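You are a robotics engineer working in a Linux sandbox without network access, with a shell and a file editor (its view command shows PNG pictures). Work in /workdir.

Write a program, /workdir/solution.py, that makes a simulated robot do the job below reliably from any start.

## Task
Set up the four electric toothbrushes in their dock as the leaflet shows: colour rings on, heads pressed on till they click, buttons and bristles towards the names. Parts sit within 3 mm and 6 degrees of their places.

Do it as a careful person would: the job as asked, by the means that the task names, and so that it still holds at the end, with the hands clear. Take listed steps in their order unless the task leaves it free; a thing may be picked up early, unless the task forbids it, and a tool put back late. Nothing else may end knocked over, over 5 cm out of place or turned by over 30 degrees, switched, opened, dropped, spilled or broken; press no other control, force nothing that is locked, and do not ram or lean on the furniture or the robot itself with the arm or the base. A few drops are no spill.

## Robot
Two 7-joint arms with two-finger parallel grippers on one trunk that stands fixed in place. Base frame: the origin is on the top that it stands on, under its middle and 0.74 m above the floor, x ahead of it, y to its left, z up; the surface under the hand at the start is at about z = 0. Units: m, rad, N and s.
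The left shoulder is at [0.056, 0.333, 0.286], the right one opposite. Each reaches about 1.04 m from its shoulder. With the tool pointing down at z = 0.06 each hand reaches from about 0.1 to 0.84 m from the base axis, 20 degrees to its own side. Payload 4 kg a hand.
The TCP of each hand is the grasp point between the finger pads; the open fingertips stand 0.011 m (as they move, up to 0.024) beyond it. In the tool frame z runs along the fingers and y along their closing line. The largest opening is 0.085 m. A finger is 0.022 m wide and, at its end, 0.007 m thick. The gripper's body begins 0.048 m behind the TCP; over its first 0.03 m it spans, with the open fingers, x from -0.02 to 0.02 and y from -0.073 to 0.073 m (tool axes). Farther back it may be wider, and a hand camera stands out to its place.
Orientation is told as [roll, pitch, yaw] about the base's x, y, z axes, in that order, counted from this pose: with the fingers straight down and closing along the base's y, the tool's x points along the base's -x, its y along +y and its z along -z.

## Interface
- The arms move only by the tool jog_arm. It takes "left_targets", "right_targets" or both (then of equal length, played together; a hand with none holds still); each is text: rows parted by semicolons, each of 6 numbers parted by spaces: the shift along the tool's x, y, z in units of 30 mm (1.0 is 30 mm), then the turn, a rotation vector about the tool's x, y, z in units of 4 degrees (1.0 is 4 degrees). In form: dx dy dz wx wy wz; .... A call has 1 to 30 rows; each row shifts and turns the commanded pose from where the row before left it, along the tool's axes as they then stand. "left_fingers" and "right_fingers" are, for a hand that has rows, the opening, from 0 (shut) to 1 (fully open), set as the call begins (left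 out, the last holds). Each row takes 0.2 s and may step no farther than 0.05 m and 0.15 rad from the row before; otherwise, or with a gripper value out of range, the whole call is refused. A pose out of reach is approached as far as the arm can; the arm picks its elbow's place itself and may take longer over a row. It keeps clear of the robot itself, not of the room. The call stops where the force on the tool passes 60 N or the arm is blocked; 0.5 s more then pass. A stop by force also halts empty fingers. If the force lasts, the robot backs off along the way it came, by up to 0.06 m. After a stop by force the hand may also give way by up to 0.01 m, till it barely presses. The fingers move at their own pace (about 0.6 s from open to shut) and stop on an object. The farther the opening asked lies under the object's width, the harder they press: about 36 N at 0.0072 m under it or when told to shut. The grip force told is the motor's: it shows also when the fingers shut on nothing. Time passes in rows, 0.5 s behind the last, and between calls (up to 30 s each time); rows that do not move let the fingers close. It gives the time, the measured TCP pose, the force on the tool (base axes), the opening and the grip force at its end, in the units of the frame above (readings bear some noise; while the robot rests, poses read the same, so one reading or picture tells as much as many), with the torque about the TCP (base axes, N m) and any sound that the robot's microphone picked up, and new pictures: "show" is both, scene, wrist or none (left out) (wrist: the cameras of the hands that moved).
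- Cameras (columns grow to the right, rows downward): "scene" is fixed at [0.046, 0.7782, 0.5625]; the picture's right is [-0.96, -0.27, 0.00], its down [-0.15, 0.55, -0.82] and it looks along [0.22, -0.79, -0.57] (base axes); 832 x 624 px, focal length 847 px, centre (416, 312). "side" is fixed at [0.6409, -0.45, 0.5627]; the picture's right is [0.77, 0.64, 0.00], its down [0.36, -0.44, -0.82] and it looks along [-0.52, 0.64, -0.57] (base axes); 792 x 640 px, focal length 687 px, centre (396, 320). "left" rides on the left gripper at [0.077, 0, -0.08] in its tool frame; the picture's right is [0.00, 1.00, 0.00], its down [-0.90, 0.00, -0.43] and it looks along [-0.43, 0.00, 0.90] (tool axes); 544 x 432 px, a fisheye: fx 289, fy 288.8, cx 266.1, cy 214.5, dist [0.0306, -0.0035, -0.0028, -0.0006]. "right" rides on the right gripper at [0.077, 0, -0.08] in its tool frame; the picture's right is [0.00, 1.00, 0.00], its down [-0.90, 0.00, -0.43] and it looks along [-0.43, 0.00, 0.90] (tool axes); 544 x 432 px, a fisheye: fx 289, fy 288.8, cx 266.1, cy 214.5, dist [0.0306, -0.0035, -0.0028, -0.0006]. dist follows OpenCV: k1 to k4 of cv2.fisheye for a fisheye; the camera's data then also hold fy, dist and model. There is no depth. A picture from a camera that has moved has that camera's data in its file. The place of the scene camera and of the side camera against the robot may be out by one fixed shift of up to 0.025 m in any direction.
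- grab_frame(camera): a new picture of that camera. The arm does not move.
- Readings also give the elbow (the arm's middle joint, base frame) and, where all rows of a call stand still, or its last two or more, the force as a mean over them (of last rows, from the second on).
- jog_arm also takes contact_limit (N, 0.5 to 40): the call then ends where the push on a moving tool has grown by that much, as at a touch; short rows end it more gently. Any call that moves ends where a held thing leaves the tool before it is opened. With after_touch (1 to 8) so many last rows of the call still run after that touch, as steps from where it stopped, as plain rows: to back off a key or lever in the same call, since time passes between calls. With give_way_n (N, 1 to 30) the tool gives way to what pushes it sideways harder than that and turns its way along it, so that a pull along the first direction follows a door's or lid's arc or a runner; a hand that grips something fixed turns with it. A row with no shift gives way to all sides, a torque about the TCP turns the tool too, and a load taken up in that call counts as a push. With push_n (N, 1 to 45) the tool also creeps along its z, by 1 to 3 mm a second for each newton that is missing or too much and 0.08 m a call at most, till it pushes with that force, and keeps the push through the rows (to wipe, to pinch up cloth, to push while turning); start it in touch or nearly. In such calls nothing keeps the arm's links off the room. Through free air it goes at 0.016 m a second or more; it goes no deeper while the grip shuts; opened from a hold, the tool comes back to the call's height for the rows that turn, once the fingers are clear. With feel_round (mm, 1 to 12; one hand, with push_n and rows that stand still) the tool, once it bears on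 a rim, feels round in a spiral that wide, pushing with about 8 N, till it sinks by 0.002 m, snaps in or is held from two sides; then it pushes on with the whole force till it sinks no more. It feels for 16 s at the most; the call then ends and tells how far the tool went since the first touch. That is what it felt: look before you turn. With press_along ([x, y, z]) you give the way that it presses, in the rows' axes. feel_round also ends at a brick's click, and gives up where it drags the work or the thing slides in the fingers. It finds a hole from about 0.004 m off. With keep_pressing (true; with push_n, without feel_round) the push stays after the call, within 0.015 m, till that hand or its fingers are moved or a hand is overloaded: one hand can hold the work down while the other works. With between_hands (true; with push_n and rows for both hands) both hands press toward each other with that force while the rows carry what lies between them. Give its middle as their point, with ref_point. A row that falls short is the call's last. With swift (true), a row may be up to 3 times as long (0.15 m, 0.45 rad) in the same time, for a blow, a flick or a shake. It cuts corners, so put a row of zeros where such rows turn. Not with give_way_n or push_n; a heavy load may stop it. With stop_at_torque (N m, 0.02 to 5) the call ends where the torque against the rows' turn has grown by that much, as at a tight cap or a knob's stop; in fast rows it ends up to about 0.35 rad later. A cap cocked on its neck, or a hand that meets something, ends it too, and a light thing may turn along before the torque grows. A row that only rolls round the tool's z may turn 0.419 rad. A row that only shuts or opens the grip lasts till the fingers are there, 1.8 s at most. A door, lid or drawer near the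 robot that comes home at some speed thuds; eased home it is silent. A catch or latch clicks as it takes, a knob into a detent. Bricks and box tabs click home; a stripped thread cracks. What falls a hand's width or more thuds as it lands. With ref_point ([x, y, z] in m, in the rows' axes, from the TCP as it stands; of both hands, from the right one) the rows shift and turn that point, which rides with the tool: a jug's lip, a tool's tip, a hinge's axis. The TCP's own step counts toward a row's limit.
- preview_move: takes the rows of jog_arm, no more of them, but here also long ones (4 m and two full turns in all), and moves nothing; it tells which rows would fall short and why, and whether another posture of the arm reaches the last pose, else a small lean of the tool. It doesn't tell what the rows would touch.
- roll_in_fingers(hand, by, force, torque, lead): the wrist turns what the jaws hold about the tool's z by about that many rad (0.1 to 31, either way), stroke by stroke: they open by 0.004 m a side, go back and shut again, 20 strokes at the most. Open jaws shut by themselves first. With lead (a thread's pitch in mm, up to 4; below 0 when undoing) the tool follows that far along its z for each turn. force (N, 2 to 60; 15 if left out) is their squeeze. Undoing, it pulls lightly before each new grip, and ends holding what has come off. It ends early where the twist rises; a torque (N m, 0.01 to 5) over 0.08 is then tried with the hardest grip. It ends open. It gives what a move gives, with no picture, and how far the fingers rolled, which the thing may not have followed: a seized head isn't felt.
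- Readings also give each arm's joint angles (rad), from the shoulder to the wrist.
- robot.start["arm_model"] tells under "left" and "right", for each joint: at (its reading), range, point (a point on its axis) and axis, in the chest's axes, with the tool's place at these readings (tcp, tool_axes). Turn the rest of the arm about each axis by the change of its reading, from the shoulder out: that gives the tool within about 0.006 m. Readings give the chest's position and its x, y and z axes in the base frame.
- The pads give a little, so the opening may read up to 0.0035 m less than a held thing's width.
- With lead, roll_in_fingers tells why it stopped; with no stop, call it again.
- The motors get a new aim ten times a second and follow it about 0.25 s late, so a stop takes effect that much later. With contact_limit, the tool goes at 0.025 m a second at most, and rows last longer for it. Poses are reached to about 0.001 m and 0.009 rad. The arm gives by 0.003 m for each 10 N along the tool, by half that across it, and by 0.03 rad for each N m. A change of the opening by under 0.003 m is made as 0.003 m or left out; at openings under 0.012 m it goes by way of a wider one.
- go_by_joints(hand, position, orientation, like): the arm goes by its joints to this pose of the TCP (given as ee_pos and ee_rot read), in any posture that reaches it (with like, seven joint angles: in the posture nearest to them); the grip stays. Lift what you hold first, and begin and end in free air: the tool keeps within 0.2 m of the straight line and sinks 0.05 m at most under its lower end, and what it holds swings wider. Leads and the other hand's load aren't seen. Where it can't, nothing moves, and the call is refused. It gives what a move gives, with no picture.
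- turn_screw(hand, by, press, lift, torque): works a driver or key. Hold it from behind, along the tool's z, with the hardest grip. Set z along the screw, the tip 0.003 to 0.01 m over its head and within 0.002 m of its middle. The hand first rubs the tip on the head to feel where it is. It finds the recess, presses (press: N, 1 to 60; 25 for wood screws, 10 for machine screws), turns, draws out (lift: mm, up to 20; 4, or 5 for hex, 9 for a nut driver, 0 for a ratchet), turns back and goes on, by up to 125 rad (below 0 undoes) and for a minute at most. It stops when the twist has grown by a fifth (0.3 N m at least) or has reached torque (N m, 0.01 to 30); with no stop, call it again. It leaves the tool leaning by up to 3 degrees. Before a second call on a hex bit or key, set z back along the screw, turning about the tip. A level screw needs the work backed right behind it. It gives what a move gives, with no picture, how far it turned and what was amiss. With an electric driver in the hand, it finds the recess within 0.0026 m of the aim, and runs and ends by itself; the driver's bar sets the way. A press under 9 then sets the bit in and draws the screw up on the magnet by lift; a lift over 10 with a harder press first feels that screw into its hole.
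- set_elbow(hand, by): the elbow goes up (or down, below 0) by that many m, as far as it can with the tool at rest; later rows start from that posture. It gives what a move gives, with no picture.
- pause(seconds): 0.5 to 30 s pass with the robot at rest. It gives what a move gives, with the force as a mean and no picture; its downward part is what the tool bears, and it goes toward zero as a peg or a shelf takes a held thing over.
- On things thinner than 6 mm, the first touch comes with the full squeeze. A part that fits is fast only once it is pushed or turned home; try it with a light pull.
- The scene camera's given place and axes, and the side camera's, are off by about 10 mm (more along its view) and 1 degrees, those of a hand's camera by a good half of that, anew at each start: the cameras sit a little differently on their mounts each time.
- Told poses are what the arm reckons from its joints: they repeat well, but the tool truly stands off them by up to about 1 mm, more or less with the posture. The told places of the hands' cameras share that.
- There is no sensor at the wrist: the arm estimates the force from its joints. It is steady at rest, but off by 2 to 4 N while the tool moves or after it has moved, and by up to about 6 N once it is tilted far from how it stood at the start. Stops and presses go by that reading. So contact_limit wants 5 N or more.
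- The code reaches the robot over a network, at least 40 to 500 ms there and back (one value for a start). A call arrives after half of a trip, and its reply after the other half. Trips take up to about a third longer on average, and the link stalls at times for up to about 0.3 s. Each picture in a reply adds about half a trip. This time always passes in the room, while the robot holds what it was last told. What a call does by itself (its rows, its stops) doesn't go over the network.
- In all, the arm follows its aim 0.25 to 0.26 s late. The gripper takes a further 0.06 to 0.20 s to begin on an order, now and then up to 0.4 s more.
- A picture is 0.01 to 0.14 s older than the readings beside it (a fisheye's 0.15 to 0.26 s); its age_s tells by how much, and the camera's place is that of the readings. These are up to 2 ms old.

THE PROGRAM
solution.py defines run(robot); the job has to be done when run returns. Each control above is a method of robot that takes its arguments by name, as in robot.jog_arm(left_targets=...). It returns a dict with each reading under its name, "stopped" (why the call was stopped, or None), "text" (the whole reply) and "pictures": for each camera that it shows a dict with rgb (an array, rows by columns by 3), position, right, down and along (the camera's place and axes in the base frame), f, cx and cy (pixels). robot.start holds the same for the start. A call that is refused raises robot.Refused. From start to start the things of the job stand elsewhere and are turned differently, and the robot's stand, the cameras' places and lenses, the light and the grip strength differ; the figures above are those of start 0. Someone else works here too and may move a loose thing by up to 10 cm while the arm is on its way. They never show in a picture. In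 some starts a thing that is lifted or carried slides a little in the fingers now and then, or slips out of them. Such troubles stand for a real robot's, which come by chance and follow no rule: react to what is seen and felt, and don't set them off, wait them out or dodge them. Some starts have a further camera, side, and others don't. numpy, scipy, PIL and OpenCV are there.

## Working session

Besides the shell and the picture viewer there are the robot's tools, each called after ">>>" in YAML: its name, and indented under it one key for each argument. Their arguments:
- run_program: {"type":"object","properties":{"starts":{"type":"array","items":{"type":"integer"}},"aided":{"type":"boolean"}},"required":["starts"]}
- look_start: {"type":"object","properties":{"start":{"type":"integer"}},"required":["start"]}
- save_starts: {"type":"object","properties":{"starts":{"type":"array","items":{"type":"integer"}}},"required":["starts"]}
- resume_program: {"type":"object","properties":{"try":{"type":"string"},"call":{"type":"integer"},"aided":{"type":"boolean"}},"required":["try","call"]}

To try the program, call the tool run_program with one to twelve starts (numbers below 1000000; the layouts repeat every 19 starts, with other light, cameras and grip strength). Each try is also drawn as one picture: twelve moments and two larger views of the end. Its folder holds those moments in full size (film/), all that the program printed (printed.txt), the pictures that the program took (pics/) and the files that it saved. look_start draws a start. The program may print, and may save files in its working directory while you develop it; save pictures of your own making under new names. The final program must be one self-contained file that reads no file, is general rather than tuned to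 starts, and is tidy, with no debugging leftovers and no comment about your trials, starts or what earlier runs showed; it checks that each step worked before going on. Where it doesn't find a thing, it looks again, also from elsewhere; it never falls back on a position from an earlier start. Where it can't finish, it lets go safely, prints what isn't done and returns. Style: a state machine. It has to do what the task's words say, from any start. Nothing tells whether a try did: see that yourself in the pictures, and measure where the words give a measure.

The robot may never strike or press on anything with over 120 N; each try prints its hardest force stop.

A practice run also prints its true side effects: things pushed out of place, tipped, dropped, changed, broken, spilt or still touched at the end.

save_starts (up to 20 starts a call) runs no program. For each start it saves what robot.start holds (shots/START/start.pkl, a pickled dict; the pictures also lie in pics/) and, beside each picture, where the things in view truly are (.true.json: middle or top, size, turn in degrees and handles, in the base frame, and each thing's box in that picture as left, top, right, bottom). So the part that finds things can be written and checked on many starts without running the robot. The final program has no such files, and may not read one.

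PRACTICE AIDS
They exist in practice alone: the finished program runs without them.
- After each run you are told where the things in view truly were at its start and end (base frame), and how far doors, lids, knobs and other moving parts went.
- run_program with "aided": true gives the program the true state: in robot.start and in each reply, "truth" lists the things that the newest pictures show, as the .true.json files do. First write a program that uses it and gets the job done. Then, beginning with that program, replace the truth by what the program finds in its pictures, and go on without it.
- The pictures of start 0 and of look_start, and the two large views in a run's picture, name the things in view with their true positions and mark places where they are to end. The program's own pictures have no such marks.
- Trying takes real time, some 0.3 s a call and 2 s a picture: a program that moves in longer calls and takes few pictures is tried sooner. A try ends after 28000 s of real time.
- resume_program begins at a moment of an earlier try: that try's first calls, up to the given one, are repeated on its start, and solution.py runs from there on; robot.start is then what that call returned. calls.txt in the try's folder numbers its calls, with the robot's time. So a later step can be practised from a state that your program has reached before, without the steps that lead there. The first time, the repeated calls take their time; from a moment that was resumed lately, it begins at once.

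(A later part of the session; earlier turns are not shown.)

```bash
cd /workdir; ls; ls runs | tail -20; wc -l src/*.py; cat dev/cfg.py; diff solution.py dev/solution_047.py && echo same
```

```text
dev
pics
runs
shots
solution.py
src
src_bak1
src_bak10
src_bak11
src_bak12
src_bak2
src_bak3
src_bak4
src_bak5
src_bak6
src_bak7
src_bak8
src_bak9
start0
tmp
053_start1040
053_start1057
053_start1063
053_start1088
053_start1089
053_start1091
053_start1092
053_start1095
053_start1101
053_start1106
054_start1040
055_start1040
056_start1040
057_start1040
058_start1040
059_start1088
059_start157
059_start158
059_start159
059_start160
   135 src/a_head.py
   274 src/b_kin.py
   136 src/c_hand.py
   137 src/d_view.py
   243 src/e_fit.py
   115 src/f_find.py
   328 src/g_parts.py
   655 src/h_scene.py
   543 src/i_job.py
  2566 total
SEED=0; RESUME=0; STOP=0; NOSWEEP=0; HIDE=None
SHIFT={}
def drops(rng):
    return []
def sabotage(rng):
    return [(int(4*k+rng.integers(4)),str(rng.choice(['CARRY','CARRY','CARRY','INSERT']))) for k in range(3)]
LADEN=1
same
```

```bash
cd /workdir; cat src/i_job.py
```

```text
# ---------------------------------------------------------------- the job

State = Enum("State", "SURVEY CHOOSE SEARCH INSPECT CLEAR SWEEP GRASP CARRY INSERT PRESS RELEASE TAMP VERIFY "
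                      "RECOVER FINISH END")

MOST_TROUBLES, MOST_LOOKS, MOST_SURVEYS = 60, 10, 14
TOUCH, HARDEST_PUSH = 7, 48
AIMS = 0.0016 * np.concatenate([[0 * UP], circle(6)[[0, 2, 4, 3, 5, 1]], 1.7 * circle(12)[1::2]])


def cheapest(plans):
    return min(plans, key=lambda plan: plan.cost)


class Job:
    """The state machine. Each state is the method of that name, which returns the next state.

    SURVEY -> CHOOSE -> GRASP -> CARRY -> INSERT (-> PRESS) -> RELEASE -> CHOOSE ... -> VERIFY -> FINISH.
    CHOOSE also sends for SEARCH (a part is missing), INSPECT (a handle's front is not known), SWEEP (a fallen part
    cannot be taken where it is), CLEAR (handles keep the hands from a part) and TAMP (a head has not clicked).
    Trouble in any state leads to RECOVER.
    """

    def __init__(self, robot):
        self.hands = [Hand(robot, side) for side in ("left", "right")]
        self.scene = Scene(self.hands)
        self.hand = self.hands[0]
        self.part = self.plan = self.trapped = None
        self.grip = self.first_grip = None
        self.twist = self.first_width = 0.0
        self.views, self.riders = [], []
        self.surveys = self.troubles = self.put_offs = 0

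    def run(self):
        state = State.SURVEY
        while state is not State.END:
            try:
                state = self.step(state)
            except Trouble as trouble:
                print(f"Trouble in {state.name}: {trouble}")
                self.troubles += 1
                self.scene.setbacks += 1
                state = State.RECOVER if self.troubles < MOST_TROUBLES else State.FINISH

    def step(self, state):
        return getattr(self, state.name.lower())()

    # ---- moves and looks that the states share

    def go(self, hand, posture):
        """Takes a hand to a posture, with the other arm out of the way."""
        for other in self.hands:
            if other is not hand and not other.resting:
                self.move(other, other.rest)
        self.move(hand, posture)

    def move(self, hand, posture):
        self.hand = hand
        spheres = hand_spheres(hand.opening)
        if self.scene.held:
            spheres = np.concatenate([spheres, self.part.spheres(self.grip)])
        hand.travel(posture, self.scene.obstacles(hand, resting=False), spheres)

    def rise(self, height):
        """Draws the working hand up, at a slant if something hangs over it."""
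        position, axes = self.hand.pose
        columns = position + np.linspace(0.2, 1, 8)[:, None, None] * height * WAYS_UP
        for space in (self.scene.screens, Space(self.scene.screens, self.scene.others(self.part))):
            room = space.hand_room(columns, axes, hand_spheres(self.hand.opening)).min(0)
            if room[0] > 0:
                break
        self.hand.glide((position + height * WAYS_UP[np.minimum(room, 0).argmax()], axes), step=0.015)

    def see(self, pose=None):
        """A new picture from the working hand, after it has gone to the pose."""
        if pose is None:
            self.hand.look()
        else:
            self.hand.glide(pose, look=True)
        view = self.scene.take(self.hand)
        if self.scene.held:
            self.check_held(view)
        return view

    def see_from_best(self, target, merit, *but):
        """A picture of the target from a place of merit that has not been tried since the last progress, if any."""
        tried = np.array([view.place for view in self.views] + [-UP])

        def fresh_merit(eyes):
            return merit(eyes) - 0.7 * np.exp(-length(eyes[:, None] - tried).min(1) / 0.06)

        cover = self.scene.cover(*but)
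        vantage = cheapest(Vantage(self.scene, hand, target, fresh_merit, cover) for hand in self.hands)
        if math.isinf(vantage.cost):
            return None
        self.go(vantage.hand, vantage.posture)
        self.hand.open_wide()
        self.views = self.views[1 - MOST_LOOKS:] + [self.see()]
        return self.views[-1]

    def all_there(self, view):
        """Tells whether the picture shows the parts where they were; if not, older pictures no longer count."""
        if self.scene.observe(view):
            return True
        self.views = [view]
        return False

    def holding(self):
        return self.hand.opening > 0.004

    def put_down(self):
        """Lowers what is held, if anything, till it touches, and lets it go there."""
        hand, part = self.hand, self.scene.held
        if part:
            hand.glide(raised(hand.pose, -0.005 - part.lowest(compose(hand.pose, self.grip))), step=0.005, touch=TOUCH)
            hand.fingers(self.plan.opening)
            part.pose, part.lost, self.scene.held = compose(hand.pose, self.grip), True, None
            self.rise(LEAST_RISE)

    def check_held(self, view):
        """Makes sure that the part is still in the fingers, and measures how far it has slid or swung in them."""
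        part = self.part
        if not self.holding():
            raise Trouble(f"the {part.name} has left the fingers")
        position, axes = compose(view.tool, self.first_grip)
        pads = view.tool[0] + (FINGERTIP - part.bite) * view.tool[1][:, 2]
        ahead = unit(np.cross(view.tool[1][:, 1], axes[:, 2]))
        frame = np.stack([ahead, np.cross(axes[:, 2], ahead), axes[:, 2]], -1)
        sags, play = part.looseness(self.first_width - self.hand.opening)
        spread = (0.001 if self.plan.lying else 0.0003, 0.001, 0.002, *(np.array(play) / 2 + 1e-4))
        sags = np.outer(sags, axes[:, 2])
        if self.plan.lying:
            sags = np.vstack([sags, 0.004 * axes @ self.plan.origin[1][2]])
        swings = [times * angle * axis for angle, axis in zip(play[:2], frame.T) if angle > 0.02
                  for times in (1, -1, 2, -2)]
        best = 0
        for sag in sags:
            for swing in [0 * UP] + swings:
                pose = pads + turn(swing) @ (position - sag - pads), turn(swing) @ axes
                fit = Fit(part.outline, pose, [view], spread, 3, None, frame, pads)
                score = fit.strength * (fit.support > 0.3) / (1 + 20 * length(sag - sags[0]) + 2 * length(swing))
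                if score > best:
                    best, self.grip = score, compose(undo(view.tool), fit.pose)
        part.pose = compose(view.tool, self.grip)

    # ---- states: finding things

    def survey(self):
        """Looks round with both hands from high up, and finds all things in those pictures."""
        if self.surveys == MOST_SURVEYS:
            return State.FINISH
        shift = (0, 0.15, -0.1, 0.08)[self.surveys % 4]
        self.surveys += 1
        views = []
        for hand in self.hands:
            if hand.pose[0][2] < 0.305:
                hand.glide(raised(hand.pose, 0.31 - hand.pose[0][2]))
            hand.open_wide()
        for hand in sorted(self.hands, key=lambda hand: hand.inward * hand.pose[0][1]):
            side = math.copysign(2.0, hand.joints[6] * hand.chain.signs[6])
            for swing, lean, spins in ((0.3, -0.3, (side, 0, -side)), (1.0, -0.15, (-side, 0, side))):
                for spin in spins:
                    swing_, lean_ = (swing + abs(shift)) * hand.inward, lean + shift
                    posture = hand.chain.signs * (swing_, lean_, 0, 1.62, 0, 1.32 - lean_, spin)
                    if np.abs(posture - hand.joints)[:6].max() < 0.3:
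                        views.append(self.see(hand.chain.forward(posture)[:2]))
                    else:
                        self.go(hand, posture)
                        views.append(self.see())
        if self.scene.dock:
            self.scene.follow_slabs(views)
        elif not self.scene.chart(views):
            print("The dock, the holder or the leaflet was not found; looking again.")
            return State.SURVEY
        spots = self.scene.spots(views)
        for part in self.scene.parts:
            if part.lost:
                self.scene.locate(part, views, spots)
        for handle in self.scene.parts[:4]:
            for view in views:
                if not handle.lost:
                    self.scene.measure(handle, view, 0.003, stays=True)
        return State.CHOOSE

    def search(self):
        """Looks for a missing part, nearest first to where it was last seen, till an aimed look bears out a find."""
        scene, part = self.scene, self.part
        part.tries += 1
        home = scene.holder[0] if isinstance(part, Head) else WORKPLACE
        last, leeway = (home, 0.5) if part.pose is None else (part.pose[0] * (1, 1, 0), 0.25)
        promise = scene.table * np.exp(-length(CELLS - last) / leeway)
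        ground = CELLS + (scene.ground(CELLS)[..., None] + 0.004) * UP
        suspect = None if part.pose is None else part.middle
        aims = []
        for _ in range(MOST_LOOKS):
            aims.append(CELLS.reshape(-1, 3)[promise.argmax()] + 0.04 * UP if suspect is None else suspect)
            promise *= 1 - 0.8 * np.exp(-length(CELLS - aims[-1] * (1, 1, 0)) / 0.1)
            part.lost, suspect = True, None
            view = self.see_from_best(aims[-1], lambda eyes: 0)
            if view is None:
                continue
            seen = view.past(Space(scene.cover(), scene.slabs(0))).sees(ground)
            promise *= 1 - 0.8 * seen * ramp(0.55 - length(ground - view.place), 0.2)
            self.all_there(view)
            scene.follow_slabs(self.views)
            sureness = scene.locate(part, self.views, scene.spots(self.views))
            if not part.lost and length(aims - part.middle).min() > 0.03:
                suspect = part.middle
            elif sureness > 0.35:
                break
        if not part.lost:
            return State.CHOOSE
        part.missed, part.tries = True, part.tries + 4
        part.doubted.clear()
        self.views.clear()
        return State.SURVEY

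    def inspect(self):
        """Looks at a handle from where its front is likeliest to be, and measures all handles in that picture."""
        scene, handle = self.scene, self.part
        odds = (YAWS == 0) if handle.yaw_doubt < 1 else np.exp(handle.votes / 10)
        fronts = apply(handle.pose[1] @ about_z(YAWS), FRONT)
        target = handle.pose[0] + 0.07 * UP

        def merit(eyes):
            facing = np.maximum(unit(eyes - target) @ fronts.T - 0.1, 0) @ odds / length(eyes - target)
            return facing / facing.max()

        handle.looks += 1
        view = self.see_from_best(target, merit, handle)
        if view is None:
            return State.CHOOSE
        self.all_there(view)
        if scene.seated(handle):
            scene.measure_dock(view)
        for each in scene.parts[:4]:
            if not each.lost:
                scene.measure(each, view, stays=each.plumb)
        return State.CHOOSE

    # ---- states: doing the work

    def choose(self):
        """Decides on the next step. A part that a search has not turned up is left till its turn has come."""
        scene = self.scene
        scene.follow_handles()
        if self.trapped not in scene.undone() or self.trapped.tries >= MOST_TRIES:
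            self.trapped = None
        due = [self.trapped] if self.trapped else scene.due()
        if not due:
            return State.FINISH if scene.undone() else State.VERIFY
        todo = [part for part in due if not part.lost]
        for self.part in scene.parts:
            if self.part.lost and (not self.part.missed or self.part in due and not todo):
                return State.SEARCH
        todo = [part for part in todo if not scene.seated(part)] or todo
        for self.part in todo:
            if isinstance(self.part, Head) and self.part.pressed and scene.seated(self.part):
                return State.TAMP
            if self.part.worth_a_look:
                return State.INSPECT
        strays = [part for part in scene.strays() if part.tries < MOST_TRIES]
        stubborn = [part for part in todo if self.trapped or not part.upright and scene.setbacks % 4 == 3]
        ready = [part for part in todo if self.trapped or not scene.blocked(part)]
        for parts, way in ((stubborn, Removal), ([] if self.trapped else todo, Transfer), (strays, Removal),
                           (strays, Sweeping), (ready, Removal), (ready, Sweeping)):
            if self.adopt(parts, way):
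                return State.SWEEP if way is Sweeping else State.GRASP
        self.part = (ready + strays + todo)[0]
        return State.CLEAR

    def adopt(self, parts, way):
        """Takes up a good plan of that kind for one of the parts; tells whether there is any."""
        plans = []
        for part in parts:
            if not plans or cheapest(plans).cost > 6.5:
                plans += [way(self.scene, hand, part) for hand in self.hands]
        if not plans or math.isinf(cheapest(plans).cost):
            return False
        self.plan = cheapest(plans)
        self.part = self.plan.part
        return True

    def clear(self):
        """Sets aside the nearest handle, if handles are all that keeps the hands from a part that was found twice.

        The part is then fetched out before the handles go back.
        """
        scene, part = self.scene, self.part
        handles = [each for each in scene.parts[:4] if each is not part and not each.lost and each.upright]
        handles = [handle for handle in handles if length((handle.middle - part.middle)[:2]) < 0.2]
        found_twice = any(length(place - part.middle) < 0.015 for place in part.doubted)
        plans = (way(scene.without(handles), hand, part) for way in (Removal, Sweeping) for hand in self.hands)
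        if found_twice and any(plan.cost < math.inf for plan in plans):
            for handle in sorted(handles, key=lambda handle: length(handle.middle - part.middle)):
                if self.adopt([handle], Removal):
                    self.trapped = part
                    return State.GRASP
        part.doubt()
        return State.CHOOSE

    def sighted(self, view, doubt):
        """Measures the part that the hand is coming down on; the answer is like that of Scene.measure."""
        if not self.all_there(view):
            raise Trouble("something is not where it was")
        measured = self.scene.measure(self.part, view, doubt)
        (position, axes), planned = self.plan.pick(), compose(self.plan.origin, self.plan.grip)
        if length(position - planned[0]) > 0.015 or length(turn_of(axes @ planned[1].T)) > 0.45:
            raise Trouble(f"the {self.part.name} is not as it was")
        return measured

    def approach(self):
        """Comes down to just above the part, looking on the way; tells the tool's pose at the part."""
        plan, part, hand = self.plan, self.part, self.plan.hand
        part.tries += 1
        self.go(hand, plan.top)
        hand.fingers(plan.opening)
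        from_afar = self.sighted(self.see(), 0.01)
        pose = plan.pick()
        if not hand.can_reach(pose):
            raise Trouble(f"the {part.name} is out of reach")
        lead = max(max(a[2], b[2]) + radius for a, b, radius in part.capsules(part.pose)) + 0.042 - pose[0][2]
        from_near = self.sighted(self.see(plan.pick(lead)), 0.004)
        if not (from_afar if from_near is None else from_near):
            part.doubt()
            raise Trouble(f"the {part.name} is not plain to see")
        hand.glide(plan.pick(lead))
        return plan.pick()

    def sweep(self):
        """Pushes a fallen part that the fingers cannot get round into the open."""
        plan, part, hand = self.plan, self.part, self.plan.hand
        pose = self.approach()
        if hand.glide(pose, step=0.005, touch=TOUCH):
            if hand.pose[0][2] - pose[0][2] > 0.005:
                part.doubt()
                raise Trouble(f"the hand met something on its way down beside the {part.name}")
            pose = hand.pose
        hand.glide((pose[0] + plan.stroke, pose[1]), step=0.005, touch=2 * TOUCH)
        part.pose, part.lost = (part.pose[0] + hand.pose[0] - pose[0], part.pose[1]), True
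        self.views.clear()
        self.rise(LEAST_RISE)
        return State.CHOOSE

    def grasp(self):
        """Takes the part and lifts it."""
        scene, plan, part, hand = self.scene, self.plan, self.part, self.plan.hand
        pose = self.approach()
        touched = hand.glide(pose, step=0.005, touch=TOUCH + 2)
        if touched and hand.pose[0][2] - pose[0][2] > 0.004 * plan.lying:
            raise Trouble(f"the hand met something on its way down to the {part.name}")
        self.sighted(self.see(), 0.002)
        hand.glide(plan.pick(touched * (hand.pose[0][2] + 0.003 - plan.pick()[0][2])), step=0.005, touch=2 * TOUCH)
        hand.fingers(0)
        if not -0.004 < hand.opening - part.width < 0.006:
            part.doubt()
            raise Trouble(f"the fingers missed the {part.name}")
        self.grip = self.first_grip = compose(undo(hand.pose), part.pose)
        self.first_width, self.put_offs = hand.opening, 0
        self.riders = scene.riders(part)
        for rider in self.riders:
            rider.lost = part.moved_laden = True
        scene.held, plan.origin = part, part.pose
        part.gripped()
        top = hand.aim[0] + plan.lift, hand.aim[1]
        way_out = unit(plan.lift) if plan.lying or isinstance(part, Ring) else part.pose[1][:, 2]
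        hand.glide((hand.aim[0] + 0.025 * way_out, hand.aim[1]), step=0.008)
        self.see(top)
        return State.CARRY

    def carry(self):
        """Takes the held part to above its goal."""
        scene, plan, part, hand = self.scene, self.plan, self.part, self.hand
        handle = scene.parts[part.slot]
        tools = compose(plan.end(YAWS), undo(self.grip))
        space = scene.obstacles(hand) if plan.aside else scene.obstacles(hand, handle)
        station = Station(hand, tools, np.isfinite(plan.twists), plan.goal[0][2], space, hand_spheres(plan.opening))
        cost = station.cost + plan.twists + 2 * scene.blind(raised(tools, 0.03), plan.goal[0], handle)
        cost += 0.1 * np.abs(station.top - hand.joints).sum(1) + scene.whim(cost.shape)
        if math.isinf(cost.min()):
            raise Trouble(f"the {part.name} cannot be put down as it is held")
        self.twist = YAWS[cost.argmin()]
        self.go(hand, station.top[cost.argmin()])
        return State.INSERT

    def seat_pose(self, view):
        """The tool's pose with the held part at its goal, as the picture tells it."""
        scene, plan, part = self.scene, self.plan, self.part
        self.all_there(view)
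        if not plan.aside:
            handle = scene.parts[part.slot]
            there = scene.measure_dock(view) is not False and (part is handle or scene.seated(handle))
            if not there or length(scene.goal(part)[0] - plan.goal[0]) > 0.015:
                raise Trouble(f"the place for the {part.name} is not where it was")
            if part is not handle:
                scene.measure_seated(handle, view)
            plan.goal = scene.goal(part)
        return compose(plan.end(self.twist), undo(self.grip))

    def insert(self):
        """Lowers the held part till it touches; if that is too high up, it is lifted and aimed anew.

        So is a head that gets right down unpressed: it is beside its shaft. A head goes on only while the fingers
        still hold its disc squarely, as that alone sets the way its bristles face.
        """
        plan, part, hand = self.plan, self.part, self.hand
        pose = self.seat_pose(self.see())
        head = isinstance(part, Head) and not plan.aside
        if not hand.can_reach(pose):
            raise Trouble(f"the place for the {part.name} is out of reach")
        sags, _ = part.looseness(self.first_width - hand.opening)
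        above, snug = part.entry + max(0.012, max(sags) + 0.004), 0.04 if plan.aside else part.snug
        for offset in AIMS:
            pose = self.seat_pose(self.see(raised(pose, above)))
            shifted = pose[0] + offset, pose[1]
            hand.glide(raised(shifted, above - 0.004), step=0.005)
            slid = length(self.grip[0] - self.first_grip[0])
            if head and (slid > 0.02 or abs(hand.opening - self.first_width) > 0.00025):
                raise Trouble(f"the {part.name} has shifted in the fingers")
            arrived = hand.glide(raised(shifted, -0.012 - max(slid, -min(sags))), step=0.0025, touch=TOUCH)
            gap = hand.pose[0][2] - pose[0][2]
            beside = head and gap < 0.002
            if arrived and gap < snug and not beside and self.holding():
                return State.PRESS if head else State.RELEASE
            hand.glide(raised(hand.aim, above - gap), step=0.01)
        raise Trouble(f"the {part.name} does not go in")

    def press(self):
        """Pushes the head down its shaft until it clicks, or slides in the fingers."""
        hand, head = self.hand, self.part
        foot = compose(hand.pose, self.grip)[0][2]
        head.pressed = True
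        head.home = hand.push_home(hand.pose[0][2] - foot + self.plan.goal[0][2] - 0.003, HARDEST_PUSH)
        return State.RELEASE

    def release(self):
        """Lets go, draws back, and checks that the part stands where it was put."""
        scene, plan, part, hand = self.scene, self.plan, self.part, self.hand
        position, axes = plan.end(self.twist)
        held = compose(hand.pose, self.grip)
        if not plan.lying:
            axes = about_z(yaw_of(held[1]))
        if isinstance(part, Head) and not (part.home or plan.aside):
            position = position + np.clip(held[0][2] - position[2], 0.005, 0.015) * UP
        hand.fingers(plan.opening)
        scene.held = None
        if plan.lying:
            part.settle((position, axes))
        part.released((position, axes))
        for rider in self.riders:
            rider.settle((position + rider.seat * axes[:, 2], axes))
        for each in (part, *self.riders):
            each.lost = plan.aside
        if part is self.trapped:
            self.trapped = None
        scene.setbacks = scene.setbacks + 1 if plan.aside else 0
        self.views.clear()
        hand.glide(raised(hand.aim, 0.02), step=0.01)
        self.all_there(self.see(raised(hand.aim, LEAST_RISE - 0.02)))
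        return State.CHOOSE

    def tamp(self):
        """Presses a head home that has not clicked, with the shut fingers on its top."""
        scene, head = self.scene, self.part
        head.tries += 1
        plan = cheapest(Tamping(scene, hand, head) for hand in self.hands)
        if math.isinf(plan.cost):
            raise Trouble(f"the {head.name} is out of reach")
        hand = plan.hand
        self.go(hand, plan.top)
        view = self.see()
        if not self.all_there(view):
            raise Trouble("something is not where it was")
        scene.measure_dock(view)
        pose = compose(scene.goal(head), plan.grip)
        hand.fingers(0)
        hand.glide(raised(pose, 0.03))
        if not hand.glide(raised(pose, -0.005), step=0.0025, touch=TOUCH):
            head.lost = True
            raise Trouble(f"the {head.name} was not felt")
        head.home = hand.push_home(pose[0][2] - 0.005, HARDEST_PUSH) or hand.pose[0][2] - pose[0][2] < 0.002
        hand.glide(raised(pose, 0.06))
        return State.CHOOSE

    def verify(self):
        """Looks at the finished dock from its front."""
        scene = self.scene
        target, front = scene.dock[0] + 0.14 * UP, scene.dock[1] @ FRONT
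        view = self.see_from_best(target, lambda eyes: unit((eyes - target) * (1, 1, 0)) @ front, *scene.parts)
        if view is None:
            return State.FINISH
        for handle in scene.parts[:4]:
            handle.lost = scene.measure(handle, view, 0.003, stays=True) is False
        self.all_there(view)
        return State.CHOOSE if any(part.lost for part in scene.parts) else State.FINISH

    # ---- states: when things go wrong, and the end

    def recover(self):
        """Takes stock of the fingers, rises clear, and sets aside a part that is still held.

        After a run of setbacks, all that is not yet done is looked for anew.
        """
        scene, part, hand = self.scene, self.part, self.hand
        hand.wait()
        self.views.clear()
        if scene.held and not self.holding():
            below = compose(hand.pose, self.grip)[0] * (1, 1, 0), np.eye(3)
            over_seat = length((below[0] - scene.goal(part)[0])[:2]) < 0.02
            part.pose, part.lost, scene.held = scene.goal(part) if over_seat else below, True, None
        if not scene.held and part and hand.opening < part.opening - 0.004:
            hand.fingers(part.opening)
        lowest = compose(hand.pose, self.grip)[0][2] if scene.held else hand.pose[0][2] - FINGERTIP
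        if lowest < CRUISE + 0.06:
            self.rise(np.clip(CRUISE - lowest, 0.06, LEAST_RISE + 0.03))
        if scene.held and self.put_offs < 4:
            self.put_offs += 1
            self.plan.set_aside(scene)
            return State.CARRY
        self.put_down()
        if scene.dock and scene.setbacks % 6:
            return State.CHOOSE
        for part in scene.undone():
            part.lost = True
        return State.SURVEY

    def finish(self):
        """Sets down what is still held, puts the arms to rest, and tells what is not done."""
        scene, hand = self.scene, self.hand
        try:
            self.put_down()
            self.go(hand, hand.rest)
        except Trouble as trouble:
            print(f"The arms are not at rest: {trouble}")
        undone = [part.name for part in scene.undone()]
        print("Not done: " + ", ".join(undone) if undone else "All four toothbrushes are set up.")
        return State.END


def run(robot):
    Job(robot).run()
```

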